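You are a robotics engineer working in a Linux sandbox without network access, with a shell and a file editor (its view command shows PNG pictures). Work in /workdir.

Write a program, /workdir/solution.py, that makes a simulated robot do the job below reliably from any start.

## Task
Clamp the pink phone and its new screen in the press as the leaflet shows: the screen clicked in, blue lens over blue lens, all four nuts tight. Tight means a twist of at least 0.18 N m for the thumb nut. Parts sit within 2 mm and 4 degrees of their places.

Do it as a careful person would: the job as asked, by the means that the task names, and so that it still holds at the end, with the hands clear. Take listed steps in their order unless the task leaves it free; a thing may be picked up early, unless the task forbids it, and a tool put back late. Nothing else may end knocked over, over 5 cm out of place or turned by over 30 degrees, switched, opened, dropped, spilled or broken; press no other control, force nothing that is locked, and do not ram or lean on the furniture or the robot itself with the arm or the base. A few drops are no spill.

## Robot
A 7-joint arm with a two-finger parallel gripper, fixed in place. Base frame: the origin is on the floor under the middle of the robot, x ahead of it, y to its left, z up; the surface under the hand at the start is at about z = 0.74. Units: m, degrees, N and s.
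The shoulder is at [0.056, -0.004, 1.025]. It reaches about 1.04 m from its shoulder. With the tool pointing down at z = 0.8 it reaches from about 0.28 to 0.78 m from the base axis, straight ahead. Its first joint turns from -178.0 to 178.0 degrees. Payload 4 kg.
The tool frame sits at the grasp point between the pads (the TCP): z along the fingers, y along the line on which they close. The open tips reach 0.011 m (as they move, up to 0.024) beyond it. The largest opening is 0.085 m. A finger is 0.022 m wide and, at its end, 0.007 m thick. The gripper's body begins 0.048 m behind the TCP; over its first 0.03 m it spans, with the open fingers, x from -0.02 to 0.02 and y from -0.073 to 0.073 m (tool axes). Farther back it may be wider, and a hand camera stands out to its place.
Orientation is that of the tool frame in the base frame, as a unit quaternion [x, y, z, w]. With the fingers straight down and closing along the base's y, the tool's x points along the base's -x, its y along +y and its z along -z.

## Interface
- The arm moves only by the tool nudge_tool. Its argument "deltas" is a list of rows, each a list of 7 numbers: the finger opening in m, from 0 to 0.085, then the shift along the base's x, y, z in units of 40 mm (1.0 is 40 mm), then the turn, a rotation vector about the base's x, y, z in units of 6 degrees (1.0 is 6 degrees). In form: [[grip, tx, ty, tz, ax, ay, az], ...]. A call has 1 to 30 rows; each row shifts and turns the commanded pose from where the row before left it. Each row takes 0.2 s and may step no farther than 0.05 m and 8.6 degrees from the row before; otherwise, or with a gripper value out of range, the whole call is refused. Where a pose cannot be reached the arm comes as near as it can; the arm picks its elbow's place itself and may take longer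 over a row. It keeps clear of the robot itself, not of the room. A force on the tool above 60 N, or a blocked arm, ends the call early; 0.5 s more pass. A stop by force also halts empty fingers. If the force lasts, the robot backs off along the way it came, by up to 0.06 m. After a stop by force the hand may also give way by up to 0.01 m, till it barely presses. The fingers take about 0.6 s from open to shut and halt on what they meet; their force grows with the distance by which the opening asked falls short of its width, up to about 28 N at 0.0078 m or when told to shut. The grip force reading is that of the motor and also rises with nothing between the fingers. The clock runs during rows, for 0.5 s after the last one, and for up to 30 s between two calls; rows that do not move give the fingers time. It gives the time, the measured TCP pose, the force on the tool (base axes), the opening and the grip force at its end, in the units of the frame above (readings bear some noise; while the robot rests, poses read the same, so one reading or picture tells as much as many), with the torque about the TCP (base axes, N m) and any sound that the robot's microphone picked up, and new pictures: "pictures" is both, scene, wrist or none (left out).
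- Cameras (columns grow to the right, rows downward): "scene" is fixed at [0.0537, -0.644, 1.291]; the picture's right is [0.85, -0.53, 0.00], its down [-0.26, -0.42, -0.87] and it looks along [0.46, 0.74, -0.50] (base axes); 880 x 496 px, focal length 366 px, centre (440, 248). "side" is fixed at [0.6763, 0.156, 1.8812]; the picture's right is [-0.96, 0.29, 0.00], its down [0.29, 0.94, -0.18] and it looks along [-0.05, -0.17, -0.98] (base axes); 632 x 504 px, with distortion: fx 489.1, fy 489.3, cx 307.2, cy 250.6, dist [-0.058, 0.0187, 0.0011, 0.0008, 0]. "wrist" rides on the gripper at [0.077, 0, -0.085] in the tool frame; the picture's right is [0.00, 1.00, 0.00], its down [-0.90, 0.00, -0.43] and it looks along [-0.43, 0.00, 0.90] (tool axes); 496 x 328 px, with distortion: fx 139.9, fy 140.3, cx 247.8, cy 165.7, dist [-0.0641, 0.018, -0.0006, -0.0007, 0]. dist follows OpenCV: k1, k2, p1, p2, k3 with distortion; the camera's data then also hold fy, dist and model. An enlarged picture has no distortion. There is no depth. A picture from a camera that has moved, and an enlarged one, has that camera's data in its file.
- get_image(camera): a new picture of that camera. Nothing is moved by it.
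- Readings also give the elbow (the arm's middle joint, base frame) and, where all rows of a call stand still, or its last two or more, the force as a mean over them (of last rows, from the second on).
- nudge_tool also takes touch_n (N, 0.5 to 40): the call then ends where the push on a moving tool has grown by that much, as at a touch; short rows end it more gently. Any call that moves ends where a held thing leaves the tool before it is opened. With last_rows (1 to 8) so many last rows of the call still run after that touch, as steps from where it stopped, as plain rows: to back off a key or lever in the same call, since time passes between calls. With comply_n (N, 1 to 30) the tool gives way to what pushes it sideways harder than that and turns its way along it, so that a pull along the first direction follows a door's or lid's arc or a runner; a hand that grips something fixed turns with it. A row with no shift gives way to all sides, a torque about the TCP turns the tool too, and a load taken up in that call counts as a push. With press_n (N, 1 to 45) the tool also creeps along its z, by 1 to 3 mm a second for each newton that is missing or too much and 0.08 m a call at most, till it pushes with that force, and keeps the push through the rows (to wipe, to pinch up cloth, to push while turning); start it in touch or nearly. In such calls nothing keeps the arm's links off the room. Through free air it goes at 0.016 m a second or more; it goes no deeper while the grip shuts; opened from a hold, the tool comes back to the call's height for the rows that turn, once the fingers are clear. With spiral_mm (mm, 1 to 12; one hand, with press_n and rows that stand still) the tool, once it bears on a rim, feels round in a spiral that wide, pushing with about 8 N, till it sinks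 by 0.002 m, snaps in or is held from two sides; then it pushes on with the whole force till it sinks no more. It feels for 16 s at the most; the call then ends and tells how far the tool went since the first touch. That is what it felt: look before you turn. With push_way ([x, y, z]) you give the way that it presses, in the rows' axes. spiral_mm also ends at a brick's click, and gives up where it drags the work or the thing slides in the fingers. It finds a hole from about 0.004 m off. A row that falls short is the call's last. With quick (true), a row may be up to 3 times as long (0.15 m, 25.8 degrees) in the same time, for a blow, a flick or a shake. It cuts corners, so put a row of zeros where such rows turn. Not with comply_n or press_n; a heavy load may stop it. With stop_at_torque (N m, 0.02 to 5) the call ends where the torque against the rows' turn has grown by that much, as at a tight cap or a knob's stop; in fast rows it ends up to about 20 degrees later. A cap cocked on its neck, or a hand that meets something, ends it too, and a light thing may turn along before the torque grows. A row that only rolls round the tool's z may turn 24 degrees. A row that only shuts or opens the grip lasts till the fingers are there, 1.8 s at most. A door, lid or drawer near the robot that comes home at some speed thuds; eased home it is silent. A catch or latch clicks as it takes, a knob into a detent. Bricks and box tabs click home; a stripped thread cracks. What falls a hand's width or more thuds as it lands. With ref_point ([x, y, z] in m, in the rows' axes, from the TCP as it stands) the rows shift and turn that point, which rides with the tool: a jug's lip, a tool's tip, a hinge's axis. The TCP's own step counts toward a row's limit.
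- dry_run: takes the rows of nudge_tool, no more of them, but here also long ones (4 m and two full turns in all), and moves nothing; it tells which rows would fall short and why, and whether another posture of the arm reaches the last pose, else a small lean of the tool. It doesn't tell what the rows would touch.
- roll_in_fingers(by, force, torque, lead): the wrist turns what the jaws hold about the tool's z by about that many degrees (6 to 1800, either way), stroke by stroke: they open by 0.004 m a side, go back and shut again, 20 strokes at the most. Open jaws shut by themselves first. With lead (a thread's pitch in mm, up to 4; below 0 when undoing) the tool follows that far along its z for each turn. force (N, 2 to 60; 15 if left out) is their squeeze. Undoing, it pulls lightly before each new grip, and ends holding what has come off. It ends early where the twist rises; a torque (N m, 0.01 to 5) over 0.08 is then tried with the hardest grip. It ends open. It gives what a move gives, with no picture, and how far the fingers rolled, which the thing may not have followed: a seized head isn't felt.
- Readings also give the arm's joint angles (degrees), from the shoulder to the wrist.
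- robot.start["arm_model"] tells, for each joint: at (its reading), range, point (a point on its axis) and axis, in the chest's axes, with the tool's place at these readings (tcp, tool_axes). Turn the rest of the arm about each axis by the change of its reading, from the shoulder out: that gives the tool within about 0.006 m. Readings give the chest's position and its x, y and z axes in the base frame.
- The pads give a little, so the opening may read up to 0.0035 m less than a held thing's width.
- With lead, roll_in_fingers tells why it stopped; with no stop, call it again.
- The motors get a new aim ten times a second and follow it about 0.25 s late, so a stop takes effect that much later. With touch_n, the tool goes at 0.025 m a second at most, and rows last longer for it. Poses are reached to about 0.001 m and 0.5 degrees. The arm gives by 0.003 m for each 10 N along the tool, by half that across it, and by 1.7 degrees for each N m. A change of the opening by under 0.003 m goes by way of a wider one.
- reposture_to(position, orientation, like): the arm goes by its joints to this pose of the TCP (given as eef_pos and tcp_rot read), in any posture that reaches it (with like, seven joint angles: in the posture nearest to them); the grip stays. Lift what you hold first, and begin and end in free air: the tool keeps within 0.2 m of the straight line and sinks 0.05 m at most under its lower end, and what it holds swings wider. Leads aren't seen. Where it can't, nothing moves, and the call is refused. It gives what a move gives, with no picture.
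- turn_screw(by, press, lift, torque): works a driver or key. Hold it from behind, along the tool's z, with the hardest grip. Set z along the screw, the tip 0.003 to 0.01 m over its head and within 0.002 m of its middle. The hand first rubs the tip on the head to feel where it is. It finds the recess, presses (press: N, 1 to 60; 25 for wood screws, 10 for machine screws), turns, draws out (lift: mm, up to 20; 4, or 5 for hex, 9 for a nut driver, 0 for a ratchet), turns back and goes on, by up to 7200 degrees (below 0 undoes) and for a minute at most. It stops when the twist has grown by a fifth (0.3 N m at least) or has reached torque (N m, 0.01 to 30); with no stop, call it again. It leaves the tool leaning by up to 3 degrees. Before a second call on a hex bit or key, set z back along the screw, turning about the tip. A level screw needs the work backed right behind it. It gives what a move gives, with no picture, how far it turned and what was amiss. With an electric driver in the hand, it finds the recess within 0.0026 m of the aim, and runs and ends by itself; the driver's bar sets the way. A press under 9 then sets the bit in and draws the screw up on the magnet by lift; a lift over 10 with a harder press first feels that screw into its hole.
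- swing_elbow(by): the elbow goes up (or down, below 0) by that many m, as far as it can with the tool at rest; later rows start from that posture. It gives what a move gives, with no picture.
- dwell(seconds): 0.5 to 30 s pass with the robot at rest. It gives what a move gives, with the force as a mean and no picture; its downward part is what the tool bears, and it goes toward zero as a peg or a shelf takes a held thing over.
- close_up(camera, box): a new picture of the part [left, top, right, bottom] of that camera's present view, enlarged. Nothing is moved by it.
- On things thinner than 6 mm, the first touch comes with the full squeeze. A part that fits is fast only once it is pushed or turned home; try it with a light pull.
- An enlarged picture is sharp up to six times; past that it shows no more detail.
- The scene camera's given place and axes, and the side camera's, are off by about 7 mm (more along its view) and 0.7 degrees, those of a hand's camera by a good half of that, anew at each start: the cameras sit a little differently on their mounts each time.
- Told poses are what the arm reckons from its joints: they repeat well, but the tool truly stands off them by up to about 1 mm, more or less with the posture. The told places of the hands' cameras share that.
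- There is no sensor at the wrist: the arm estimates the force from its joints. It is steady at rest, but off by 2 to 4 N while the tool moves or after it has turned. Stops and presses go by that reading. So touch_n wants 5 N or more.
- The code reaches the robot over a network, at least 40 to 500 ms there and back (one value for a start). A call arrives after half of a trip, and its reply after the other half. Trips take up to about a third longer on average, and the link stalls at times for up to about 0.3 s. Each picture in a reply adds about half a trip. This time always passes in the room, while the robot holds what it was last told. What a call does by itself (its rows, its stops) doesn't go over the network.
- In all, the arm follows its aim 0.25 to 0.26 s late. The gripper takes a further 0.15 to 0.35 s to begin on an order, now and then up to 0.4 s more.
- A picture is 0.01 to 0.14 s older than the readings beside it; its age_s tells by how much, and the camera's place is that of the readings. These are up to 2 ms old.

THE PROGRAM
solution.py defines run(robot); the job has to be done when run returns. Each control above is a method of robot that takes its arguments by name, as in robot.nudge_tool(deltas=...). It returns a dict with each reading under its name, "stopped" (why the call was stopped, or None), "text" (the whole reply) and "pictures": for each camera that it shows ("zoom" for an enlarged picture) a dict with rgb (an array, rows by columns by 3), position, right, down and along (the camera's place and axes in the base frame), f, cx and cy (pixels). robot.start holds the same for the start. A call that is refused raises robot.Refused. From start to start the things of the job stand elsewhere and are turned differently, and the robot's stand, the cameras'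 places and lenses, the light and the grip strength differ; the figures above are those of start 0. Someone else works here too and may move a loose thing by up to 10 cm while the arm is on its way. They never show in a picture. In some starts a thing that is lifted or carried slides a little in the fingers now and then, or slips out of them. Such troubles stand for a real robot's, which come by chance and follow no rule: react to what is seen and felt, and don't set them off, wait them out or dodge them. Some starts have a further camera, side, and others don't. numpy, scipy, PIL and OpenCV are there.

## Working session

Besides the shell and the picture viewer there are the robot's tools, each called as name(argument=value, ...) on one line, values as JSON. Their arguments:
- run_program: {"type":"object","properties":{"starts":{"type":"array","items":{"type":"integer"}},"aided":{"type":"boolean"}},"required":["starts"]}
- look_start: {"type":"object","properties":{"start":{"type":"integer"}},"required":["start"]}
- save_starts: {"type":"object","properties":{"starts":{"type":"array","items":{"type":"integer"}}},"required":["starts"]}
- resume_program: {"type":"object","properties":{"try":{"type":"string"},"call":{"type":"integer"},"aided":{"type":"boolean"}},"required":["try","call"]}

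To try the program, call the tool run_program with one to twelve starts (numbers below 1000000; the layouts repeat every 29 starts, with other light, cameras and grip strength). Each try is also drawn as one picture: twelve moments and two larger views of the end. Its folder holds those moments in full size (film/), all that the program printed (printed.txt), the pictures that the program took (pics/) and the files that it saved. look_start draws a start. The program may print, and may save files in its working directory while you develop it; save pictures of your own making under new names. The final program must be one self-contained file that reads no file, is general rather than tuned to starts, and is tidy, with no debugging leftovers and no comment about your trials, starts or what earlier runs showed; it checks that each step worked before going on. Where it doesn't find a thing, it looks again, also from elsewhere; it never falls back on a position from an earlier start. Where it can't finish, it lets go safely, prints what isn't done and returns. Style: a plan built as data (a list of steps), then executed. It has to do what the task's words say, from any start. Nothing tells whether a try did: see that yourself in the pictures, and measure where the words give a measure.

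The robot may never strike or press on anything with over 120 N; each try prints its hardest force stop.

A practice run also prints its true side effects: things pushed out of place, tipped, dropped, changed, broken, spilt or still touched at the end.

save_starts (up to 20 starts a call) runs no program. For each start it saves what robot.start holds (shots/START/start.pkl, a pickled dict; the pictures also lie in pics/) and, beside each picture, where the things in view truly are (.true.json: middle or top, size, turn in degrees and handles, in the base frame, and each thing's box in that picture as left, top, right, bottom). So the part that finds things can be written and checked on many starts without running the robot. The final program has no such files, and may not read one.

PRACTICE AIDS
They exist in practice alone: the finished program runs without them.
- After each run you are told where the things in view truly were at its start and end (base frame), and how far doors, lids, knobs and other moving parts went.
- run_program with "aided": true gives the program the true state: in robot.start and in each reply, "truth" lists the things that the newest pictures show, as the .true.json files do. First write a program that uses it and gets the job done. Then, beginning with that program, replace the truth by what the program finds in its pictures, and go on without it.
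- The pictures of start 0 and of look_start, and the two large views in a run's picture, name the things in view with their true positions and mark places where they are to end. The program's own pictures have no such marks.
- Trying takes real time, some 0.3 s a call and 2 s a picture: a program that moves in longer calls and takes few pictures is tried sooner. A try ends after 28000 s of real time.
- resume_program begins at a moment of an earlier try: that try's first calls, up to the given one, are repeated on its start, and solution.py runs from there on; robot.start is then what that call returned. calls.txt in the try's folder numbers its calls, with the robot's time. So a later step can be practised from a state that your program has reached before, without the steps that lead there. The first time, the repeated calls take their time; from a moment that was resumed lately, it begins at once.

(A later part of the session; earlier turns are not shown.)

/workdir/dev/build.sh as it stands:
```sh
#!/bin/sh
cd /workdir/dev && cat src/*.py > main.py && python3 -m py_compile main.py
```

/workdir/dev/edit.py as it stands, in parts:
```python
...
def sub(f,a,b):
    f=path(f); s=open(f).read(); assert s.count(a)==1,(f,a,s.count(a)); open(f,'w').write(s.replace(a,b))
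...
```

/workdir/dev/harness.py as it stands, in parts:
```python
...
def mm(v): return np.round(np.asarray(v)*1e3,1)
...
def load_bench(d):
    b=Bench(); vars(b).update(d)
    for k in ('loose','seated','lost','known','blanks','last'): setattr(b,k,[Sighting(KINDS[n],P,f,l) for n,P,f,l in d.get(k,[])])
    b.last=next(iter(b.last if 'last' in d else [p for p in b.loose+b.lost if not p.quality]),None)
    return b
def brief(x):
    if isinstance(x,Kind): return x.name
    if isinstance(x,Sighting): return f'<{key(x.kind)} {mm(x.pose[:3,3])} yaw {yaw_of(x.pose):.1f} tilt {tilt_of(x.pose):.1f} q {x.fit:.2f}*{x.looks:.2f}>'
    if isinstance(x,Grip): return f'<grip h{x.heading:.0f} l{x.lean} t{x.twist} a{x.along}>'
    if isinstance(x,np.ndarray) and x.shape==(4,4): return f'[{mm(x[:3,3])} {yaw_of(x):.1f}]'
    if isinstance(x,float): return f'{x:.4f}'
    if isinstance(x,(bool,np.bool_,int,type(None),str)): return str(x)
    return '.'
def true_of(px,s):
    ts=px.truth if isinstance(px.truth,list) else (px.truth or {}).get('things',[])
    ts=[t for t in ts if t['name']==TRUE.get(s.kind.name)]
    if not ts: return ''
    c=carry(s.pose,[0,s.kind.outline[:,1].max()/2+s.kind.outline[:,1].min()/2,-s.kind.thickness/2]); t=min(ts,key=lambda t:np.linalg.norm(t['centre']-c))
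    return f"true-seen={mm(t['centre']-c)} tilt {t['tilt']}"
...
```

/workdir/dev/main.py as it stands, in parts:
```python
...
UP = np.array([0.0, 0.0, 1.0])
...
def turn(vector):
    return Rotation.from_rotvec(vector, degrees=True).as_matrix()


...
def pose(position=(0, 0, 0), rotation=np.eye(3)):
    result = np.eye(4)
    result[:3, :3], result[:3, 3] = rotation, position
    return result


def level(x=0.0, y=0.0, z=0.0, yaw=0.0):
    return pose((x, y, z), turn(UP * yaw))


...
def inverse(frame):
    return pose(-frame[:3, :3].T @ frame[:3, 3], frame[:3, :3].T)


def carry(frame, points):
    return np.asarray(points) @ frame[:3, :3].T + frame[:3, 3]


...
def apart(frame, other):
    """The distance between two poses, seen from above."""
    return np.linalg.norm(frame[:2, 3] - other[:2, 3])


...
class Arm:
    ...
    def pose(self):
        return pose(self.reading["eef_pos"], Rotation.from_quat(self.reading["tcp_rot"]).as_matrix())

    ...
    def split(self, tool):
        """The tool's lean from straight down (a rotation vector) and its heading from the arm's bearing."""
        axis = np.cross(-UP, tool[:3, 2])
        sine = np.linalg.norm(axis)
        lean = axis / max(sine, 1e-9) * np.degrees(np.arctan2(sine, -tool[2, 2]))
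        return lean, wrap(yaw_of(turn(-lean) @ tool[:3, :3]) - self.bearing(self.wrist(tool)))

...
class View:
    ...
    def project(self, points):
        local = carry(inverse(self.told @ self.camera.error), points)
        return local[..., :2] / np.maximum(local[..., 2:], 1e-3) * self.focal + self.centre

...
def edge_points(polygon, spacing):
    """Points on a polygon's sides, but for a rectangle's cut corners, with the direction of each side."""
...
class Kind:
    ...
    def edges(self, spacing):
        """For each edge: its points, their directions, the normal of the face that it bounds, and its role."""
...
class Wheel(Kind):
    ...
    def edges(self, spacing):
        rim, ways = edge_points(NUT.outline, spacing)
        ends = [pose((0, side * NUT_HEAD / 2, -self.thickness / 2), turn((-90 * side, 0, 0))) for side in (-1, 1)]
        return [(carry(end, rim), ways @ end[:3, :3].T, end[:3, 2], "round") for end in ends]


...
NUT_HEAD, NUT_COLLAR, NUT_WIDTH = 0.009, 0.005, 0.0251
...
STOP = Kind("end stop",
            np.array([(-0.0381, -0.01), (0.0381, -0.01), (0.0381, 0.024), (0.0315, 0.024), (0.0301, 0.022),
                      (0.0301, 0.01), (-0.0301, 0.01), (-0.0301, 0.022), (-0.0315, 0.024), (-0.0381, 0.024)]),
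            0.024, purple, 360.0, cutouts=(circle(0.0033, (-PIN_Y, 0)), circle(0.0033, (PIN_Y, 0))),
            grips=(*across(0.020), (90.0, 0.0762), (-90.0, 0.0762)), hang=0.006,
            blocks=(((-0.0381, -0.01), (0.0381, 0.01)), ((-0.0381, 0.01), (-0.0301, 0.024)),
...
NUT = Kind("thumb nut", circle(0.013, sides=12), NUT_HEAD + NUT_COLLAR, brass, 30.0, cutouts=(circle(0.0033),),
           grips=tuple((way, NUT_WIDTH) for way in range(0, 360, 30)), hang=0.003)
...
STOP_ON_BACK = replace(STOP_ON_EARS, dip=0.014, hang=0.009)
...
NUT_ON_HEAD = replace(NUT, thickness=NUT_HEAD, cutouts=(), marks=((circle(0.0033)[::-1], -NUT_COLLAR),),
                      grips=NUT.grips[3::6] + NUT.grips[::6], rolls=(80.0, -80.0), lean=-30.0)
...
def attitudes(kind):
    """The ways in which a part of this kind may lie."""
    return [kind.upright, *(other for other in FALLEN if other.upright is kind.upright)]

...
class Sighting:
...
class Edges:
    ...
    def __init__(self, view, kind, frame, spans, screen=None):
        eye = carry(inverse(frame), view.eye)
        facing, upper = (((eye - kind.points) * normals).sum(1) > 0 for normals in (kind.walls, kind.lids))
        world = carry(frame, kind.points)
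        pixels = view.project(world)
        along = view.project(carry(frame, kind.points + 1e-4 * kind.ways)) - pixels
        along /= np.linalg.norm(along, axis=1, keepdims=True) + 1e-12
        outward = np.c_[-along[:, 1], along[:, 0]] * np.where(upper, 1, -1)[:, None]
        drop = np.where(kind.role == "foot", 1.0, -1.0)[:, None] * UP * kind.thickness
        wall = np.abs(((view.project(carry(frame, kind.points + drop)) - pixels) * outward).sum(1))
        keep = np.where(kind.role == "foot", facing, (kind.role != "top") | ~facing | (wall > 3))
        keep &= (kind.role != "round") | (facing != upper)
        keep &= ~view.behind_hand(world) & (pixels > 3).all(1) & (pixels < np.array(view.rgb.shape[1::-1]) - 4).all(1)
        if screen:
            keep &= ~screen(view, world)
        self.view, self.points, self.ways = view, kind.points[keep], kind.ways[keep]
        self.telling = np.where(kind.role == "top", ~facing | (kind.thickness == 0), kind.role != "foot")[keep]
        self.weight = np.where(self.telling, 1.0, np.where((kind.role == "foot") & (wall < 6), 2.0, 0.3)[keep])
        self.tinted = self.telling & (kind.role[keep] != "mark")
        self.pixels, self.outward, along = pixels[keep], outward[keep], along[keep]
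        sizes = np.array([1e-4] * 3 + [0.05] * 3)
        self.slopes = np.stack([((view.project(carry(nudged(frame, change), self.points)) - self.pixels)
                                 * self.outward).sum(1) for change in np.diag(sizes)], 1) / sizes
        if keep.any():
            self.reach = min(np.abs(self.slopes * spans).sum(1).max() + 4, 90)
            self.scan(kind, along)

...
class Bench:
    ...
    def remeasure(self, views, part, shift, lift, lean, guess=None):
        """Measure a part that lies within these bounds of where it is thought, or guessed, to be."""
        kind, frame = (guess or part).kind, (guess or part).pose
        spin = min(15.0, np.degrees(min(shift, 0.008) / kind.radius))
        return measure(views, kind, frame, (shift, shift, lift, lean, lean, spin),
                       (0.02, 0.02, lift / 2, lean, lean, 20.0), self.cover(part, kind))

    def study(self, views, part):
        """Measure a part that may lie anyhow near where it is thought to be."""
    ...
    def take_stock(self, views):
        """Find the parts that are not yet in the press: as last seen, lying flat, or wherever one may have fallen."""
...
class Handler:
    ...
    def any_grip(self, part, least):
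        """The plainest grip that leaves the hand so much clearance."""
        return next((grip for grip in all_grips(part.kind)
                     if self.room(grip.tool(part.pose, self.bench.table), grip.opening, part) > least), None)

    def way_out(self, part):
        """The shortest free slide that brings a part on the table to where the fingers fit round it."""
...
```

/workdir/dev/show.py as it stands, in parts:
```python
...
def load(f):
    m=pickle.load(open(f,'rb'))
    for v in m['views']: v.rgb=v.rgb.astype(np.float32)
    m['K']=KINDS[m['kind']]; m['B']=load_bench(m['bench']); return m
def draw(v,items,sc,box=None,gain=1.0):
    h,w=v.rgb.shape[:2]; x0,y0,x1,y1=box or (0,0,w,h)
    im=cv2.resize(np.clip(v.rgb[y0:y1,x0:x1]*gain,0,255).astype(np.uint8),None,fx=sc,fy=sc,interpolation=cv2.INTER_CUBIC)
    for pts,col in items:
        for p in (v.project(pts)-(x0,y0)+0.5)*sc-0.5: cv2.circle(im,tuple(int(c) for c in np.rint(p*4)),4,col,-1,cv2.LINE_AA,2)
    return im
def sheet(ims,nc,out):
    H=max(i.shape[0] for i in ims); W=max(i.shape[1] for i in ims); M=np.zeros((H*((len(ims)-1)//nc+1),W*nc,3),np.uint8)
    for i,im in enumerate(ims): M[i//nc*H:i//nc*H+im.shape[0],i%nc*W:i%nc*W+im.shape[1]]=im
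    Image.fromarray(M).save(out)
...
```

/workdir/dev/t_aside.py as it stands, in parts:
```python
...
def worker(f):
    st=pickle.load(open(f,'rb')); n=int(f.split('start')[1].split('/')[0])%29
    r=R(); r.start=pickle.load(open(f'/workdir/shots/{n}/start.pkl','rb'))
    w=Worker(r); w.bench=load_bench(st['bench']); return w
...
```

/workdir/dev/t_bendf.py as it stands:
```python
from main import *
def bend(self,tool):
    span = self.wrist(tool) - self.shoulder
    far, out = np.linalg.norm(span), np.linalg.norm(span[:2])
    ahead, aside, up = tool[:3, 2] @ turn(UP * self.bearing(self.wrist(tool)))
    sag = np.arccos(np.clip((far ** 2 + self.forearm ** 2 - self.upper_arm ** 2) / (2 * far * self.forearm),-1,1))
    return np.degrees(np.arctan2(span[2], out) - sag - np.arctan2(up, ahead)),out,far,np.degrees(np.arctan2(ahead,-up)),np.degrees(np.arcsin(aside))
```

```bash
cd /workdir/dev; cat harness.py body_b.py pack.py t_re.py t_aside.py show.py t_nut.py; ls
```

```text
"""dev only: logging, state saving and resuming"""
import sys,pickle,time,traceback,copy,builtins
import numpy as np
import main
from main import *
np.set_printoptions(suppress=True,linewidth=200)
def key(k): return k.name if k.upright is k else f'{k.name}#{FALLEN.index(k)}'
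KINDS={key(k):k for k in [PRESS,LEAFLET,*KIT,*FALLEN]}
TRUE={'end stop':'end stop','silicone bed':'silicone bed','phone':'pink phone body','screen':'white phone screen','pressing pad':'pressing pad','pressure plate':'pressure plate','cross bar':'cross bar','thumb nut':'thumb nut'}
def mm(v): return np.round(np.asarray(v)*1e3,1)
class Proxy:
    def __init__(s,robot,base=0): s.r=robot; s.start=robot.start; s.Refused=robot.Refused; s.n=base; s.log=open('trace.txt','w'); s.last=robot.start; s.truth=None; s.hook=None
    def say(s,*a): s.log.write(' '.join(str(x) for x in a)+'\n'); s.log.flush()
    def __getattr__(s,name):
        f=getattr(s.r,name)
        def call(**k):
            if s.hook: s.hook(name,k)
            r=f(**k); s.n+=1
            if r.get('truth'): s.truth=r['truth']
            a={x:(len(y) if x=='deltas' else y) for x,y in k.items() if x not in ('position','orientation','like','camera')}
            if 'eef_pos' in r:
                s.last=r
                extra={x:y for x,y in r.items() if x not in ('time_s','eef_pos','tcp_rot','contact_force','torque','grip_width','gripper_force','joint angles','elbow','chest position','chest axes','text','pictures','stopped','truth','mean force') and not x.startswith('joints allow') and not x.startswith('stopped in')}
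                a=' '.join(f'{x[:5]}={y}' for x,y in a.items())
                st=(r['stopped'] or '').replace('the force on the tool changed by as much as was asked','TOUCH').replace('stopped in ','')[:50].split('; the comm')[0]
                s.say(f"{s.n} {name[:5]} {a} t={r['time_s']} p={r['eef_pos']} F={r['contact_force']} w={r['grip_width']} j={np.round(r['joint angles']).astype(int).tolist()} {st} {extra or ''}".replace(', ',','))
            else: s.say(s.n,name,a.get('box',''))
            return r
        return call
class Cam: pass
def strip(view):
    v=copy.copy(view); v.camera=Cam(); v.camera.error=view.camera.error.copy(); v.camera.mount=view.camera.mount; v.rgb=v.rgb.astype(np.uint8); return v
def dump_bench(b):
    d=dict(vars(b)); 
    d['last']=[b.last] if b.last else []
    for k in ('loose','seated','known','blanks','last'): d[k]=[(key(p.kind),p.pose.copy(),p.fit,p.looks) for p in d[k]]
    return d
def load_bench(d):
    b=Bench(); vars(b).update(d)
    for k in ('loose','seated','lost','known','blanks','last'): setattr(b,k,[Sighting(KINDS[n],P,f,l) for n,P,f,l in d.get(k,[])])
    b.last=next(iter(b.last if 'last' in d else [p for p in b.loose+b.lost if not p.quality]),None)
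    return b
def brief(x):
    if isinstance(x,Kind): return x.name
    if isinstance(x,Sighting): return f'<{key(x.kind)} {mm(x.pose[:3,3])} yaw {yaw_of(x.pose):.1f} tilt {tilt_of(x.pose):.1f} q {x.fit:.2f}*{x.looks:.2f}>'
    if isinstance(x,Grip): return f'<grip h{x.heading:.0f} l{x.lean} t{x.twist} a{x.along}>'
    if isinstance(x,np.ndarray) and x.shape==(4,4): return f'[{mm(x[:3,3])} {yaw_of(x):.1f}]'
    if isinstance(x,float): return f'{x:.4f}'
    if isinstance(x,(bool,np.bool_,int,type(None),str)): return str(x)
    return '.'
def true_of(px,s):
    ts=px.truth if isinstance(px.truth,list) else (px.truth or {}).get('things',[])
    ts=[t for t in ts if t['name']==TRUE.get(s.kind.name)]
    if not ts: return ''
    c=carry(s.pose,[0,s.kind.outline[:,1].max()/2+s.kind.outline[:,1].min()/2,-s.kind.thickness/2]); t=min(ts,key=lambda t:np.linalg.norm(t['centre']-c))
    return f"true-seen={mm(t['centre']-c)} tilt {t['tilt']}"
def setup(robot,state=None):
    st=pickle.load(open(state,'rb')) if state else None
    if st:
        for k in ('arm_model',): robot.start[k]=st['start'][k]
        robot.start['pictures']=dict(robot.start.get('pictures') or {}); robot.start['pictures']['wrist']=st['start']['pictures']['wrist']
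    px=Proxy(robot,st['calls'] if st else 0); w=Worker(px)
    w.first=st['start'] if st else {k:robot.start[k] for k in ('arm_model','pictures')}
    if st:
        w.camera.error,w.camera.mount=st['error'],st['mount']; w.bench=load_bench(st['bench']); w.arm.grip=st['grip']
    orig=main.measure; w.records=[]
    def measure(views,kind,guess,spans,leeway,screen=None):
        r=orig(views,kind,guess,spans,leeway,screen)
        f=sys._getframe(1); who=f.f_code.co_name
        while who.startswith('<'): f=f.f_back; who=f.f_code.co_name
        callers=[x.name for x in traceback.extract_stack()]
        if not {'find','calibrate','take_stock','study'}&set(callers):
            d=inverse(guess)@r.pose
            px.say(f"   m{len(w.records):03d} {who} {kind.name} fit={r.fit:.2f} all={r.outline:.2f} looks={r.looks:.2f} d={mm(d[:3,3])} r={np.round(turn_of(d),1)} {true_of(px,r)}")
            pickle.dump(dict(views=[strip(v) for v in views],kind=key(kind),guess=guess,spans=spans,leeway=leeway,pose=r.pose,bench=dump_bench(w.bench)|dict(bare=None,cells=None),call=px.n,truth=px.truth),open(f'm{len(w.records):03d}.pkl','wb'))
            w.records.append(0)
        return r
    main.measure=measure
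    def wrap_method(cls,name):
        f=getattr(cls,name)
        def g(self,*a,**k):
            px.say(f' > {name}',*map(brief,a)); r=f(self,*a,**k)
            if r is not None: px.say(f' < {name}',brief(r))
            return r
        setattr(cls,name,g)
    for name in ('pick','put_aside','feel_top','coax','recover','let_go','seen_near','lies_home','drag_clear','line_up','locate','twist','look_round'):
        if hasattr(Worker,name): wrap_method(Worker,name)
    study=Bench.study
    def study_(self,views,part):
        t=time.process_time(); r=study(self,views,part)
        if 'take_stock' in [x.name for x in traceback.extract_stack()]: return r
        px.say(f"   m{len(w.records):03d} study {len(views)} views cpu {time.process_time()-t:.0f} {brief(r)} {true_of(px,r)}")
        pickle.dump(dict(views=[strip(v) for v in views],kind=key(r.kind),was=key(part.kind),guess=part.pose,pose=r.pose,bench=dump_bench(w.bench)|dict(bare=None,cells=None),call=px.n,truth=px.truth),open(f'm{len(w.records):03d}.pkl','wb')); w.records.append(0)
        return r
    Bench.study=study_
    ts=Bench.take_stock; w.stocks=0
    def take_stock(self,views,*a):
        pickle.dump(dict(views=[strip(v) for v in views],bench=dump_bench(self),call=px.n,truth=px.truth,args=a),open(f'stock{w.stocks}.pkl','wb')); w.stocks+=1
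        t=time.process_time(); ts(self,views,*a)
        px.say(f'   stock{w.stocks-1} cpu {time.process_time()-t:.0f} missing',[k.name for k in self.missing()])
        for p in self.loose: px.say('    ',brief(p),true_of(px,p))
    Bench.take_stock=take_stock
    return w,px
def save(w,px,name):
    pickle.dump(dict(start=w.first,calls=px.n,error=w.camera.error,mount=w.camera.mount,bench=dump_bench(w.bench),aim=w.arm.aim,grip=w.arm.grip),open(f'state_{name}.pkl','wb'))
def steps(robot,state=None,first=0,last=99,prepare=None):
    w,px=setup(robot,state); t0=time.time()
    if prepare: prepare(w,px)
    def log(*a): px.say('!!',*a); ('left the tool' in str(a[0])) or builtins.print(f'@{px.n}',str(a[0])[:90])
    main.print=log
    for i,step in enumerate(PLAN):
        if not first<=i<=last: continue
        px.say(f'== {i} {step[0]}')
        if not carry_out(px,w,*step): print('FAILED at',i); carry_out(px,w,'let go',Worker.recover); break
        save(w,px,i+1)
    else: print('DONE')
    px.say('heard',w.arm.heard)
    print(f'real {time.time()-t0:.0f}s cpu {time.process_time():.0f}s')
    return w,px
def scene(w,px,at=None,r=35):
    at=w.bench.press[:3,3]+UP*0.02 if at is None else at
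    sc=w.first['pictures']['scene']; p=carry(inverse(camera_pose(sc)),at); u,v=p[:2]/p[2]*sc['f']+(sc['cx'],sc['cy'])
    px.close_up(camera='scene',box=[int(u-r),int(v-r*0.6),int(u+r),int(v+r*0.55)])
def news(r):
    std=('time_s','eef_pos','tcp_rot','contact_force','torque','grip_width','gripper_force','joint angles','elbow','chest','joints allow','mean force')
    return [l for l in r['text'].split('\n') if not l.startswith(std)]
def which(robot):
    import glob
    p=np.array(robot.start['pictures']['scene']['position'])
    for f in glob.glob('/workdir/shots/*/start.pkl'):
        if np.allclose(pickle.load(open(f,'rb'))['pictures']['scene']['position'],p,atol=1e-5): return int(f.split('/')[-2])
    return -1
def injector(chance=0.45,kinds=None,window=(0.3,9.0),most=2,seed=0):
    """drop held parts at random moments"""
    def prepare(w,px):
        rng=np.random.default_rng(int(abs(px.start['pictures']['scene']['position'][0])*1e6)+seed)
        st=dict(part=None,at=None,count={}); raw=px.r
        class R:
            Refused=raw.Refused
            def __getattr__(s,n): return getattr(raw,n)
            def nudge_tool(s,**k):
                now=px.last['time_s']
                if w.held is None: st['part']=None
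                elif st['part'] is not w.held:
                    st['part']=w.held; key=(w.held.kind.name,len(w.bench.seated))
                    go=(kinds is None or w.held.kind in kinds) and st['count'].get(key,0)<most and rng.random()<chance*(0.5 if st['count'].get(key) else 1)
                    st['at']=now+rng.uniform(*window) if go else None; st['key']=key
                rows=k['deltas']
                if w.held is not None and st['at'] and len(k)==1 and now+0.2*len(rows)+0.7>st['at']:
                    i=int(np.clip((st['at']-now)/0.2,0,min(len(rows),26))); g=rows[0][0]; st['at']=None
                    st['count'][st['key']]=st['count'].get(st['key'],0)+1
                    tail=(rows[i:i+3]+[[0]*7]*4)[:4]; wide=min(0.085,w.width+0.008)
                    raw.nudge_tool(deltas=rows[:i]+[[wide,*r[1:]] for r in tail]); px.n+=1
                    r=dict(raw.nudge_tool(deltas=[[g,0,0,0,0,0,0]]*4)); r['stopped']='stopped in row 1: the held thing left the tool'
                    px.say('   DROP',w.held.kind.name,r['eef_pos']); return r
                return raw.nudge_tool(**k)
        px.r=R()
    return prepare
def no_screwing():
    PLAN[10:]=[(f'set nut {n}',Worker.seat,NUT,level(*s,NUT_SET),STUD_HEIGHT) for n,s in enumerate(STUDS,1)]
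def practise(robot):
    no_screwing()
    w,px=steps(robot,prepare=injector(0.33,kinds=(STOP,BAR,PLATE,NUT,SCREEN),most=1))
    scene(w,px,r=45)
"""pack.py BODY_FILE : solution.py = main + harness + the given dev body, in one file"""
import sys
body=open(sys.argv[1]).read()
out=f'''import sys, types
for name, source in (("main", {open('/workdir/dev/main.py').read()!r}), ("harness", {open('/workdir/dev/harness.py').read()!r})):
    sys.modules[name] = types.ModuleType(name)
    exec(compile(source, name + ".py", "exec"), vars(sys.modules[name]))
import main
from harness import *
{body}
def run(robot):
    return practise(robot) if robot.start.get("truth") else main.run(robot)
'''
open('/workdir/solution.py','w').write(out)
"""offline: redo every re-survey of the given runs and compare with the truth"""
import sys,glob,time,pickle
from harness import *
from multiprocessing import Pool
cv2.setNumThreads(1)
def one(f):
    d=pickle.load(open(f,'rb'))
    if not d['truth']: return None
    for v in d['views']: v.rgb=v.rgb.astype(np.float32)
    b=load_bench(d['bench']); b.blanks=[]; lostk=[p.kind.name for p in b.loose+b.lost if not p.quality]
    t0=time.process_time(); b.take_stock(d['views']); dt=time.process_time()-t0
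    T=d['truth'] if isinstance(d['truth'],list) else d['truth']['things']; out=[]
    for p in b.loose:
        c=carry(p.pose,[0,p.kind.outline[:,1].max()/2+p.kind.outline[:,1].min()/2,-p.kind.thickness/2])
        ts=[t for t in T if t['name']==TRUE[p.kind.name]]
        if not ts: continue
        t=min(ts,key=lambda t:np.linalg.norm(t['centre']-c)); e=mm(c-t['centre'])
        tt=min(t['tilt'],180-t['tilt']); st=tilt_of(p.pose) if p.kind in KIT else 90-tilt_of(p.pose)
        bad=np.hypot(*e[:2])>7 or abs(e[2])>4 or abs(tt-st)>5
        if bad or p.kind not in KIT: out.append(f'{"BAD " if bad else ""}{key(p.kind)} e={e} tilt {st:.0f}/{t["tilt"]} q={p.fit:.2f}*{p.looks:.2f}')
    if out or b.missing(): return f"{f.split('runs/')[1][:-4]} {dt:.0f}s miss {[k.name for k in b.missing()]} "+' | '.join(out)
    return f'ok {dt:.0f}'
if __name__=='__main__':
    jobs=[f for r in sys.argv[1:] for f in sorted(glob.glob(f'/workdir/runs/{r}.pkl'))]
    ok=[]
    with Pool(2) as P:
        for r in P.imap(one,jobs):
            if r and r.startswith('ok'): ok.append(int(r[3:]))
            elif r: print(r,flush=True)
    print('ok',len(ok),'cpu mean/max',np.mean(ok),max(ok))
import sys,glob,time,pickle
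from harness import *
from t_bendf import bend
class R: pass
def worker(f):
    st=pickle.load(open(f,'rb')); n=int(f.split('start')[1].split('/')[0])%29
    r=R(); r.start=pickle.load(open(f'/workdir/shots/{n}/start.pkl','rb'))
    w=Worker(r); w.bench=load_bench(st['bench']); return w
if __name__=='__main__':
  for f in sorted(glob.glob('/workdir/runs/02[56]_start*/state_1.pkl')):
    w=worker(f); b=w.bench; out=[]
    for p in b.loose:
        goals=[b.press@level(yaw=y) for y in ([0] if p.kind.lens else (0,90,180,270))]
        if w.upright_way(p,p.pose,goals): continue
        t=time.process_time()
        try: g=w.any_grip(p)
        except Trouble as e: out.append(f'{p.kind.name} UNREACH'); continue
        for k,spot in enumerate(b.free_spots(p,w.arm.shoulder)):
            tool=spot@g.hold
            if w.room(tool,g.width+0.01,p)>0.003 and w.upright_way(p,spot,goals): 
                out.append(f'{p.kind.name} {brief(g)} spot#{k} r={np.linalg.norm(spot[:2,3]-w.arm.shoulder[:2]):.2f} swing {wrap(yaw_of(spot)-yaw_of(p.pose)):.0f} bend {bend(w.arm,tool)[0]:.0f} aside {bend(w.arm,tool)[4]:.0f} {time.process_time()-t:.0f}s'); break
        else: out.append(f'{p.kind.name} {brief(g)} NOSPOT {time.process_time()-t:.0f}s')
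    print(f.split('/')[3],' | '.join(out),flush=True)
"""show.py OUT SCALE NCOLS file.pkl[:x0,y0,x1,y1] ... : fitted outlines over the pictures"""
import sys,pickle
from harness import *
from PIL import Image
def load(f):
    m=pickle.load(open(f,'rb'))
    for v in m['views']: v.rgb=v.rgb.astype(np.float32)
    m['K']=KINDS[m['kind']]; m['B']=load_bench(m['bench']); return m
def draw(v,items,sc,box=None,gain=1.0):
    h,w=v.rgb.shape[:2]; x0,y0,x1,y1=box or (0,0,w,h)
    im=cv2.resize(np.clip(v.rgb[y0:y1,x0:x1]*gain,0,255).astype(np.uint8),None,fx=sc,fy=sc,interpolation=cv2.INTER_CUBIC)
    for pts,col in items:
        for p in (v.project(pts)-(x0,y0)+0.5)*sc-0.5: cv2.circle(im,tuple(int(c) for c in np.rint(p*4)),4,col,-1,cv2.LINE_AA,2)
    return im
def sheet(ims,nc,out):
    H=max(i.shape[0] for i in ims); W=max(i.shape[1] for i in ims); M=np.zeros((H*((len(ims)-1)//nc+1),W*nc,3),np.uint8)
    for i,im in enumerate(ims): M[i//nc*H:i//nc*H+im.shape[0],i%nc*W:i%nc*W+im.shape[1]]=im
    Image.fromarray(M).save(out)
if __name__=='__main__':
    out,sc,nc=sys.argv[1],float(sys.argv[2]),int(sys.argv[3]); ims=[]
    for a in sys.argv[4:]:
        f,_,b=a.partition(':'); m=load(f); K=m['K']; v=m['views'][0]
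        ims.append(draw(v,[(carry(m['pose'],K.points[K.role!='foot']),(0,255,0))],sc,tuple(map(int,b.split(','))) if b else None,min(2.5,max(1,100/v.rgb.mean()))))
    sheet(ims,nc,out)
import re,sys,glob
import numpy as np
for f in sorted(sum((glob.glob(f'/workdir/runs/{r}*/trace.txt') for r in sys.argv[1:]),[])):
    L=open(f).read().split('\n'); step=-1; nuts=[]; cur=None; tw=None; times={}
    for l in L:
        if l.startswith('== '): step=int(l.split()[1]); 
        m=re.search(r' t=([\d.]+)',l)
        if m: times[step]=float(m[1])
        if 10<=step<=13:
            if l.startswith('== '): nuts.append(dict(roll=0,felt=[],tw=[],pos=None,w=[]))
            m=re.search(r"'fingers rolled': ([\d.-]+)",l)
            if m: nuts[-1]['roll']+=float(m[1])
            if l.startswith(' > feel_top'): nuts[-1]['pos']=np.array(l.split('[[')[1].split(']')[0].split(),float)[:2]
            if l.startswith(' < feel_top'): nuts[-1]['felt'].append(round(float(l.split()[2])*1e3,1))
        if step==14:
            if l.startswith(' > twist'):
                p=np.array(l.split('[')[1].split(']')[0].split(),float)[:2]; cur=min(nuts,key=lambda n:np.linalg.norm(n['pos']-p)); ws=[]
            elif l.startswith(' < twist'):
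                k=[w for w in ws if w<30]; cur['tw'].append(len(k)-1); cur['w'].append(k)
            elif ' w=' in l: ws.append(round(float(re.search(r' w=([\d.]+)',l)[1])*1e3,1))
    if step<14: continue
    print(f.split('/')[-2],'t',[round(times.get(k,0)) for k in (9,13,14)])
    for n in nuts: print('   roll',n['roll'],'felt',n['felt'],'rounds',len(n['tw']),'total',n['roll']+10*sum(n['tw']),'last',n['w'][-2:])
__pycache__
body_b.py
build.sh
cal0.npy
cal0.py
cal1.npy
cal1.py
ctx.sh
dev_solution.py
edit.py
exp_nut023.py
harness.py
lib0.py
main.py
mont.py
pack.py
prof.py
show.py
showall.py
src
src_v1
src_v2
src_v3
src_v4
t_aside.py
t_bend.py
t_bendf.py
t_board.py
t_case.py
t_col.py
t_cover.py
t_drop.py
t_find.py
t_ghost.py
t_hand.py
t_ins.py
t_nut.py
t_plate.py
t_re.py
t_reach.py
t_slip.py
t_stock.py
truth.py
tw.py
vis0.py
```

```bash
cd /workdir/dev; export OMP_NUM_THREADS=1; cat > t_study.py <<'E'
import sys,time,glob
from show import *
from multiprocessing import Pool
cv2.setNumThreads(1)
def one(f):
    m=load(f); b=m['B']
    K=KINDS[m.get('was',m['kind'])]
    part=min((p for p in b.loose+b.seated if p.kind.upright is K.upright),key=lambda p:apart(p.pose,m['guess']))
    part.kind,part.pose=K,m['guess']
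    t=time.process_time(); s=b.study(m['views'],part)
    class PX: truth=m['truth']
    return f"{f.split('runs/')[1]} {len(m['views'])}v was {key(K)} -> {brief(s)} Q={s.quality:.2f} {true_of(PX,s)} cpu {time.process_time()-t:.0f}"
if __name__=='__main__':
    jobs=[f for r in sys.argv[1:] for f in sorted(glob.glob(f'/workdir/runs/{r}.pkl'))]
    with Pool(2) as P:
        for r in P.imap(one,jobs): print(r,flush=True)
E
python3 -c "
from harness import *
print([ (key(k),k.upright is NUT, len(k.points), len(k.patch_points)) for k in attitudes(NUT)])
print(STOP_ON_BACK.upright is STOP, STOP_ON_BACK.patch[0].shape, NUT_ON_HEAD.patch[0].shape)
"
grep -n -E "study|DROP|!!" ../runs/027_start91/trace.txt | tail -30 | cut -c1-170;  grep -n -E "study|DROP|!!" ../runs/027_start92/trace.txt | tail -8 | cut -c1-170; grep -E "m10[3-9]" ../runs/027_start92/trace.txt | cut -c1-170
```

```text
[('thumb nut', True, 284, 298), ('thumb nut#3', True, 300, 298), ('thumb nut#4', True, 288, 14)]
True (8, 2) (12, 2)
276:   m028 study 4 views cpu 3 <phone [461.  334.7 748.2] yaw -103.9 tilt 0.4 q 0.96*1.00> true-seen=[ 0.  -0.6 -0.2] tilt 0
371:   m039 study 4 views cpu 1 <screen [459.4 335.5 742.6] yaw -103.8 tilt 0.3 q 0.95*1.00> true-seen=[-0.4 -0.5 -0.4] tilt 0
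486:!! lay on the plate: the arm stopped short (stopped in row 30: the held thing left the tool; the commanded pose is now the measured one)
557:   m057 study 4 views cpu 1 <pressure plate [645.  202.6 785. ] yaw 85.4 tilt 0.6 q 0.94*1.00> true-seen=[-0.   0.5  0. ] tilt 1
594:   m059 study 4 views cpu 1 <pressure plate [460.7 320.  747.9] yaw 85.3 tilt 0.1 q 1.00*1.00> true-seen=[ 0.3 -0.   0.1] tilt 0
655:   DROP cross bar [0.6398, 0.1849, 0.8512]
657:!! set the first bar: the arm stopped short (stopped in row 1: the held thing left the tool)
833:   DROP thumb nut [0.593, 0.2565, 0.8512]
835:!! set nut 2: the arm stopped short (stopped in row 1: the held thing left the tool)
947:   m095 study 4 views cpu 27 <thumb nut [539.  303.1 753.4] yaw 17.6 tilt 59.9 q 0.45*1.00> true-seen=[0.7 6.  2.1] tilt 90
968:   m097 study 4 views cpu 24 <thumb nut [539.6 303.7 753.5] yaw 21.5 tilt 20.6 q 0.47*1.00> true-seen=[-1.1  1.3  5.1] tilt 90
989:   m099 study 4 views cpu 25 <thumb nut#3 [541.8 303.5 763.5] yaw -5.6 tilt 6.7 q 0.61*1.00> true-seen=[-0.5 -0.3 -0.5] tilt 90
1010:   m101 study 4 views cpu 24 <thumb nut#3 [537.5 303.1 752. ] yaw -5.1 tilt 0.0 q 0.44*1.00> true-seen=[ 2.5 -0.1 11. ] tilt 90
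1011:!! set nut 3: the thumb nut is not where it was seen
1075:   m103 study 3 views cpu 9 <thumb nut [542.1 304.  756. ] yaw 12.9 tilt 61.7 q 0.37*1.00> true-seen=[-4.   4.8 -0.7] tilt 90
1076:!! set nut 3: the thumb nut is not where it was seen
1142:   m105 study 4 views cpu 24 <thumb nut#3 [543.7 303.2 760.4] yaw -5.9 tilt 15.1 q 0.53*0.92> true-seen=[-2.2  2.2  2.2] tilt 90
1143:!! set nut 3: the thumb nut is not where it was seen
1209:   m107 study 4 views cpu 24 <thumb nut [538.3 307.2 757.6] yaw 121.5 tilt 34.4 q 0.47*0.94> true-seen=[-0.  -0.6  0.2] tilt 90
1210:!! set nut 3: the thumb nut is not where it was seen
1276:   m109 study 4 views cpu 22 <thumb nut [539.5 303.8 754.3] yaw 76.6 tilt 48.8 q 0.49*1.00> true-seen=[0.2 4.5 2.3] tilt 90
1291:   m111 study 2 views cpu 7 <thumb nut [542.6 303.3 763.4] yaw 73.5 tilt 42.9 q 0.54*1.00> true-seen=[-3.  -5.  -6.2] tilt 90
1313:   m113 study 4 views cpu 22 <thumb nut [540.5 301.3 750. ] yaw 55.2 tilt 44.6 q 0.38*0.95> true-seen=[-1.7 -3.1  7. ] tilt 90
1314:!! set nut 3: the thumb nut is not where it was seen
1380:   m115 study 4 views cpu 23 <thumb nut#3 [543.  303.3 758.7] yaw -5.4 tilt 6.7 q 0.42*1.00> true-seen=[-1.8  0.3  4.2] tilt 90
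1381:!! set nut 3: the thumb nut is not where it was seen
556:!! set the first bar: the arm stopped short (stopped in row 1: the held thing left the tool)
626:   m063 study 4 views cpu 2 <cross bar [635.4 121.2 794.5] yaw 4.6 tilt 0.0 q 0.91*1.00> true-seen=[-0.4 -0.2 -0.5] tilt 180
662:   m065 study 4 views cpu 2 <cross bar [504.8 199.9 750.9] yaw 4.6 tilt 0.8 q 0.99*1.00> true-seen=[ 0.2 -0.9 -0.9] tilt 180
732:   DROP cross bar [0.6974, -0.1039, 0.8552]
734:!! set the second bar: the arm stopped short (stopped in row 1: the held thing left the tool)
951:   DROP thumb nut [0.5928, 0.0856, 0.852]
953:!! set nut 3: the arm stopped short (stopped in row 1: the held thing left the tool)
1019:   m106 study 4 views cpu 25 <thumb nut [547.   97.1 750.2] yaw 7.5 tilt 1.8 q 0.86*1.00> true-seen=[-0.3 -1.1  3.7] tilt 180
   m103 remeasure thumb nut fit=1.00 all=1.00 looks=1.00 d=[-0.2  0.6 -0.4] r=[ 0.3 -0.1 -9. ] true-seen=[-0.6 -1.  -1.7] tilt 0
   m104 remeasure thumb nut fit=1.00 all=1.00 looks=1.00 d=[0.2 0.3 0.2] r=[-0.  -0.   4.4] true-seen=[ 0.2 -0.7 -1. ] tilt 0
   m105 remeasure thumb nut fit=0.82 all=0.83 looks=1.00 d=[ 0.6  0.  -0.6] r=[-0.  -0.   3.4] true-seen=[-0.6 -1.1  3.3] tilt 180
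   m106 study 4 views cpu 25 <thumb nut [547.   97.1 750.2] yaw 7.5 tilt 1.8 q 0.86*1.00> true-seen=[-0.3 -1.1  3.7] tilt 180
   m107 look_in_hand thumb nut fit=0.80 all=0.85 looks=1.00 d=[0.8 0.1 0.6] r=[-0.   0.1  0. ] true-seen=[-0.9 -0.3  3.6] tilt 178
   m108 look_in_hand thumb nut fit=0.79 all=0.84 looks=1.00 d=[1.7 0.1 1.7] r=[-0.   0.   0.1] true-seen=[-1.8 -0.3  2.4] tilt 178
   m109 look_in_hand press fit=1.00 all=1.00 looks=1.00 d=[-0.2 -0.1  0.1] r=[0. 0. 0.] 
```

```bash
cd /workdir/dev; export OMP_NUM_THREADS=1; time python3 t_study.py 027_start68/m003 027_start68/m005 027_start91/m095 027_start91/m097 027_start91/m099 027_start91/m101 027_start91/m103 027_start91/m107 027_start91/m111 027_start92/m106 2>&1 | tail -30
```

```text
027_start68/m003.pkl 4v was end stop#1 -> <end stop#1 [646.5  74.4 787.8] yaw -172.4 tilt 0.1 q 0.95*1.00> Q=0.81 true-seen=[-0.5  0.5  0.2] tilt 90 cpu 4
027_start68/m005.pkl 4v was end stop#1 -> <end stop#1 [646.5  74.1 788.2] yaw 7.7 tilt 0.6 q 0.84*1.00> Q=0.71 true-seen=[-0.4  0.8 -0.2] tilt 90 cpu 49
027_start91/m095.pkl 4v was thumb nut -> <thumb nut#4 [538.2 301.6 764.5] yaw -5.4 tilt 6.9 q 0.85*1.00> Q=0.72 true-seen=[ 0.  -0.9 -0. ] tilt 90 cpu 51
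027_start91/m097.pkl 4v was thumb nut -> <thumb nut#4 [538.  301.1 764.3] yaw 174.5 tilt 7.5 q 0.85*1.00> Q=0.72 true-seen=[0.6 4.4 0.2] tilt 90 cpu 36
027_start91/m099.pkl 4v was thumb nut -> <thumb nut#4 [538.5 301.4 764.7] yaw -5.7 tilt 7.4 q 0.86*1.00> Q=0.73 true-seen=[-0.4 -0.7 -0.3] tilt 90 cpu 36
027_start91/m101.pkl 4v was thumb nut#3 -> <thumb nut#4 [538.5 301.1 764.8] yaw -5.5 tilt 8.3 q 0.91*0.90> Q=0.70 true-seen=[-0.5 -0.4 -0.4] tilt 90 cpu 47
027_start91/m103.pkl 3v was thumb nut -> <thumb nut#4 [539.  301.4 765. ] yaw -5.5 tilt 5.2 q 0.97*1.00> Q=0.82 true-seen=[-0.4 -0.8 -0.6] tilt 90 cpu 4
027_start91/m107.pkl 4v was thumb nut -> <thumb nut#4 [538.1 301.5 764.4] yaw 174.8 tilt 7.3 q 0.79*1.00> Q=0.67 true-seen=[0.5 4.1 0. ] tilt 90 cpu 33
027_start91/m111.pkl 2v was thumb nut -> <thumb nut#4 [540.1 301.2 765.2] yaw -5.6 tilt 0.1 q 0.81*1.00> Q=0.69 true-seen=[-0.4 -0.7 -0.7] tilt 90 cpu 14
027_start92/m106.pkl 4v was thumb nut -> <thumb nut#3 [547.1  97.1 750. ] yaw 7.4 tilt 0.3 q 1.00*1.00> Q=1.00 true-seen=[-0.1 -1.1  1.5] tilt 180 cpu 8
real	2m37.432s
user	4m17.585s
sys	0m25.605s
```

```bash
cd /workdir/dev; export OMP_NUM_THREADS=1; cat > t_wheel.py <<'E'
from show import *
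ims=[]
for n in ('m097','m107'):
    m=load(f'/workdir/runs/027_start91/{n}.pkl'); b=m['B']
    part=min((p for p in b.loose if p.kind.upright is NUT),key=lambda p:apart(p.pose,m['guess']))
    for yaw in (-5.5,174.5):
        s=b.remeasure(m['views'],part,0.003,0.003,8.0,Sighting(NUT_ON_RIM,level(0.5382,0.3013,0.7645,yaw)))
        print(n,brief(s),s.outline)
        if yaw<0:
            for v in m['views']:
                c=v.project(s.pose[:3,3]-UP*0.012).astype(int); r=80
                ims.append(draw(v,[(carry(s.pose,NUT_ON_RIM.points[::2]),(0,255,0)),(carry(s.pose,NUT_ON_RIM.patch_points),(255,0,0))],2,(max(c[0]-r,0),max(c[1]-r,0),c[0]+r,c[1]+r)))
sheet(ims,4,'/tmp/w.png')
E
python3 t_wheel.py
```

```text
m097 <thumb nut#4 [537.9 301.2 764.3] yaw -5.5 tilt 7.7 q 0.85*1.00> 0.8924619766202162
m097 <thumb nut#4 [538.  301.2 764.3] yaw 174.5 tilt 7.6 q 0.84*1.00> 0.8921051668124578
m107 <thumb nut#4 [538.2 301.5 764.4] yaw -5.2 tilt 7.1 q 0.79*1.00> 0.8038613162476859
m107 <thumb nut#4 [538.2 301.5 764.4] yaw 174.8 tilt 7.1 q 0.79*1.00> 0.8040340823164915
```

View /tmp/w.png

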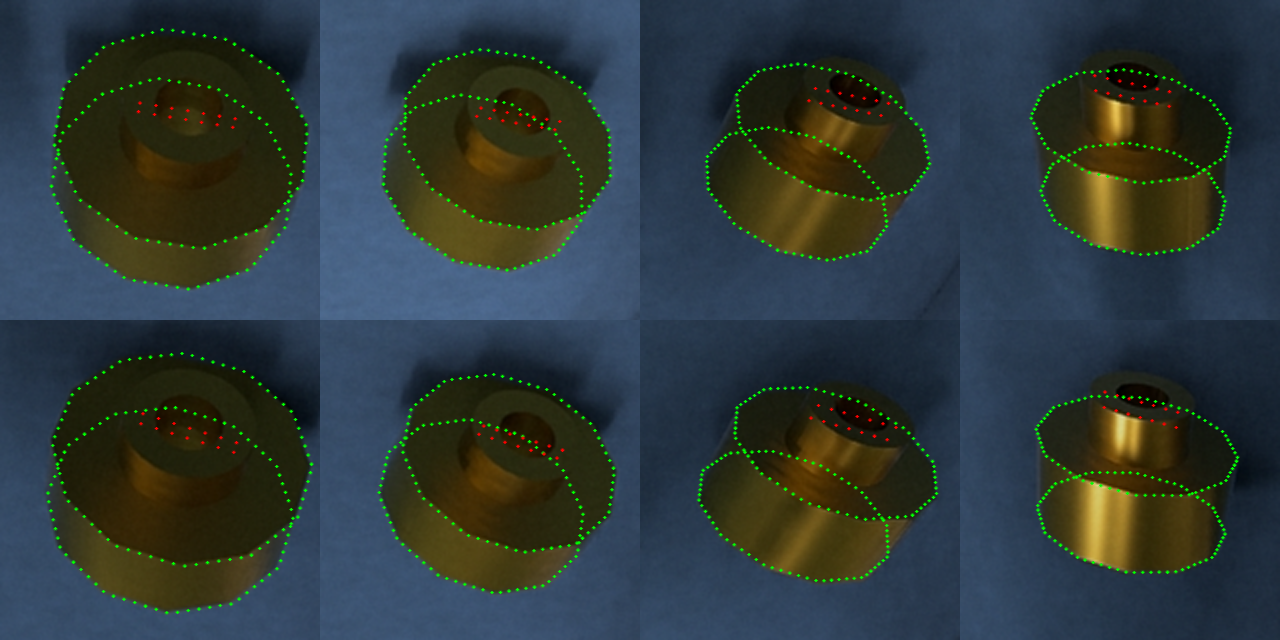

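```bash
cd /workdir/dev; export OMP_NUM_THREADS=1; cat edit.py; python3 - <<'E'
from edit import *
sub('40_kinds','''        rim, ways = edge_points(NUT.outline, spacing)
        ends = [pose((0, side * NUT_HEAD / 2, -self.thickness / 2), turn((-90 * side, 0, 0))) for side in (-1, 1)]
        return [(carry(end, rim), ways @ end[:3, :3].T, end[:3, 2], "round") for end in ends]
''','''        edges = []
        for side, collar in ((-1, 0.0), (1, NUT_COLLAR)):
            end = pose((0, side * NUT_HEAD / 2, -self.thickness / 2), turn((-90 * side, 0, 0)))
            for polygon, rise, role in ((NUT.outline, 0.0, "round"), (NUT.cutouts[0], collar, "mark")):
                points, ways = edge_points(polygon, spacing)
                edges.append((carry(end, points + UP * rise), ways @ end[:3, :3].T, end[:3, 2], role))
        return edges
''')
sub('50_fit','''        keep &= (kind.role != "round") | (facing != upper)
''','''        keep &= np.where(kind.role == "round", facing != upper, (kind.role != "mark") | upper)
''')
E
sh build.sh; python3 t_wheel.py; time python3 t_study.py 027_start91/m095 027_start91/m097 027_start91/m101 027_start91/m103 027_start91/m107 027_start91/m111
```

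```text
def path(f): return '/workdir/dev/src/'+f+('' if f.endswith('.py') else '.py')
def sub(f,a,b):
    f=path(f); s=open(f).read(); assert s.count(a)==1,(f,a,s.count(a)); open(f,'w').write(s.replace(a,b))
def swap(f,start,end,new):
    f=path(f); s=open(f).read(); a=s.index(start); b=s.index(end,a) if end else len(s); open(f,'w').write(s[:a]+new+s[b:])
m097 <thumb nut#4 [538.  301.2 764.3] yaw -5.5 tilt 7.6 q 0.87*1.00> 0.9102163167395734
m097 <thumb nut#4 [538.  301.1 764.3] yaw 174.5 tilt 7.6 q 0.78*1.00> 0.8022254791701172
m107 <thumb nut#4 [538.2 301.5 764.4] yaw -5.5 tilt 7.1 q 0.79*1.00> 0.7974067132414123
m107 <thumb nut#4 [538.2 301.5 764.4] yaw 174.7 tilt 7.2 q 0.72*1.00> 0.7238603915998523
027_start91/m095.pkl 4v was thumb nut -> <thumb nut#4 [538.  301.6 764.4] yaw -5.5 tilt 7.8 q 0.88*1.00> Q=0.75 true-seen=[ 0.1 -0.9  0. ] tilt 90 cpu 57
027_start91/m097.pkl 4v was thumb nut -> <thumb nut#4 [538.  301.2 764.3] yaw -5.5 tilt 7.5 q 0.87*1.00> Q=0.74 true-seen=[ 0.1 -0.6  0.2] tilt 90 cpu 40
027_start91/m101.pkl 4v was thumb nut#3 -> <thumb nut#4 [538.5 301.1 764.8] yaw -5.5 tilt 8.4 q 0.91*0.90> Q=0.69 true-seen=[-0.5 -0.4 -0.3] tilt 90 cpu 56
027_start91/m103.pkl 3v was thumb nut -> <thumb nut#4 [540.1 301.3 765.1] yaw -5.5 tilt 0.1 q 0.97*1.00> Q=0.83 true-seen=[-0.3 -0.8 -0.6] tilt 90 cpu 5
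027_start91/m107.pkl 4v was thumb nut -> <thumb nut#4 [538.2 301.5 764.4] yaw -5.5 tilt 7.2 q 0.79*1.00> Q=0.67 true-seen=[ 0.  -0.9  0. ] tilt 90 cpu 41
027_start91/m111.pkl 2v was thumb nut -> <thumb nut#4 [540.1 301.2 765.1] yaw -5.6 tilt 0.1 q 0.79*0.99> Q=0.67 true-seen=[-0.4 -0.7 -0.6] tilt 90 cpu 15
real	1m58.532s
user	3m14.131s
sys	0m20.063s
```

```bash
cd /workdir/dev; export OMP_NUM_THREADS=1; cat > t_way.py <<'E'
from show import *
from t_aside import worker
import time,glob
def after(run,n):
    w=worker(f'/workdir/runs/{run}/state_1.pkl'); d=pickle.load(open(f'/workdir/runs/{run}/stock{n}.pkl','rb'))
    for v in d['views']: v.rgb=v.rgb.astype(np.float32)
    w.bench=b=load_bench(d['bench']); b.blanks=[]; t=time.process_time(); b.take_stock(d['views']); print(run,'stock cpu',round(time.process_time()-t)); return w,b
if __name__=='__main__':
  for run,n,K in (('027_start67',3,BAR),('027_start89',7,PLATE)):
    w,b=after(run,n)
    for p in b.loose:
        if p.kind.upright is K:
            t=time.process_time(); g=w.any_grip(p,0.003); t1=time.process_time(); s=w.way_out(p)
            print(brief(p),'rel',brief(inverse(b.press)@p.pose),'grip',brief(g),f'{t1-t:.0f}s','way',None if s is None else mm(s),f'{time.process_time()-t1:.0f}s')
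E
python3 t_way.py; grep -n -E "stock|!!" ../runs/027_start91/trace.txt | cut -c1-120 | tail -12;  grep -n -E "stock|!!" ../runs/027_start92/trace.txt | cut -c1-120 | tail; grep -n -E "stock|!!" ../runs/027_start68/trace.txt | cut -c1-120 | head -5
```

```text
027_start67 stock cpu 8
<cross bar [661.9 -60.5 750.5] yaw 172.7 tilt 0.0 q 0.88*0.98> rel [[130.   22.   -3.7] -97.3] grip None 2s way [-10.  -17.3   0. ] 0s
027_start89 stock cpu 7
<pressure plate [666.2  27.6 749.8] yaw 0.3 tilt 0.0 q 1.00*1.00> rel [[142.6  26.3  -4.7] 90.3] grip None 0s way [-24.7 -24.7   0. ] 0s
1055:   stock4 cpu 172 missing []
1076:!! set nut 3: the thumb nut is not where it was seen
1120:   stock5 cpu 131 missing []
1143:!! set nut 3: the thumb nut is not where it was seen
1187:   stock6 cpu 149 missing []
1210:!! set nut 3: the thumb nut is not where it was seen
1254:   stock7 cpu 159 missing []
1314:!! set nut 3: the thumb nut is not where it was seen
1358:   stock8 cpu 163 missing []
1381:!! set nut 3: the thumb nut is not where it was seen
1425:   stock9 cpu 134 missing ['thumb nut']
1464:   stock10 cpu 158 missing ['thumb nut']
49:   stock0 cpu 32 missing []
128:!! set the second end stop: the arm stopped short (stopped in row 1: the held thing left the tool)
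172:   stock1 cpu 10 missing []
556:!! set the first bar: the arm stopped short (stopped in row 1: the held thing left the tool)
600:   stock2 cpu 50 missing []
734:!! set the second bar: the arm stopped short (stopped in row 1: the held thing left the tool)
778:   stock3 cpu 9 missing []
953:!! set nut 3: the arm stopped short (stopped in row 1: the held thing left the tool)
997:   stock4 cpu 6 missing []
49:   stock0 cpu 33 missing []
81:!! set the first end stop: the arm stopped short (stopped in row 1: the held thing left the tool)
125:   stock1 cpu 91 missing []
160:!! set the first end stop: the end stop is not where it was seen
204:   stock2 cpu 102 missing []
```

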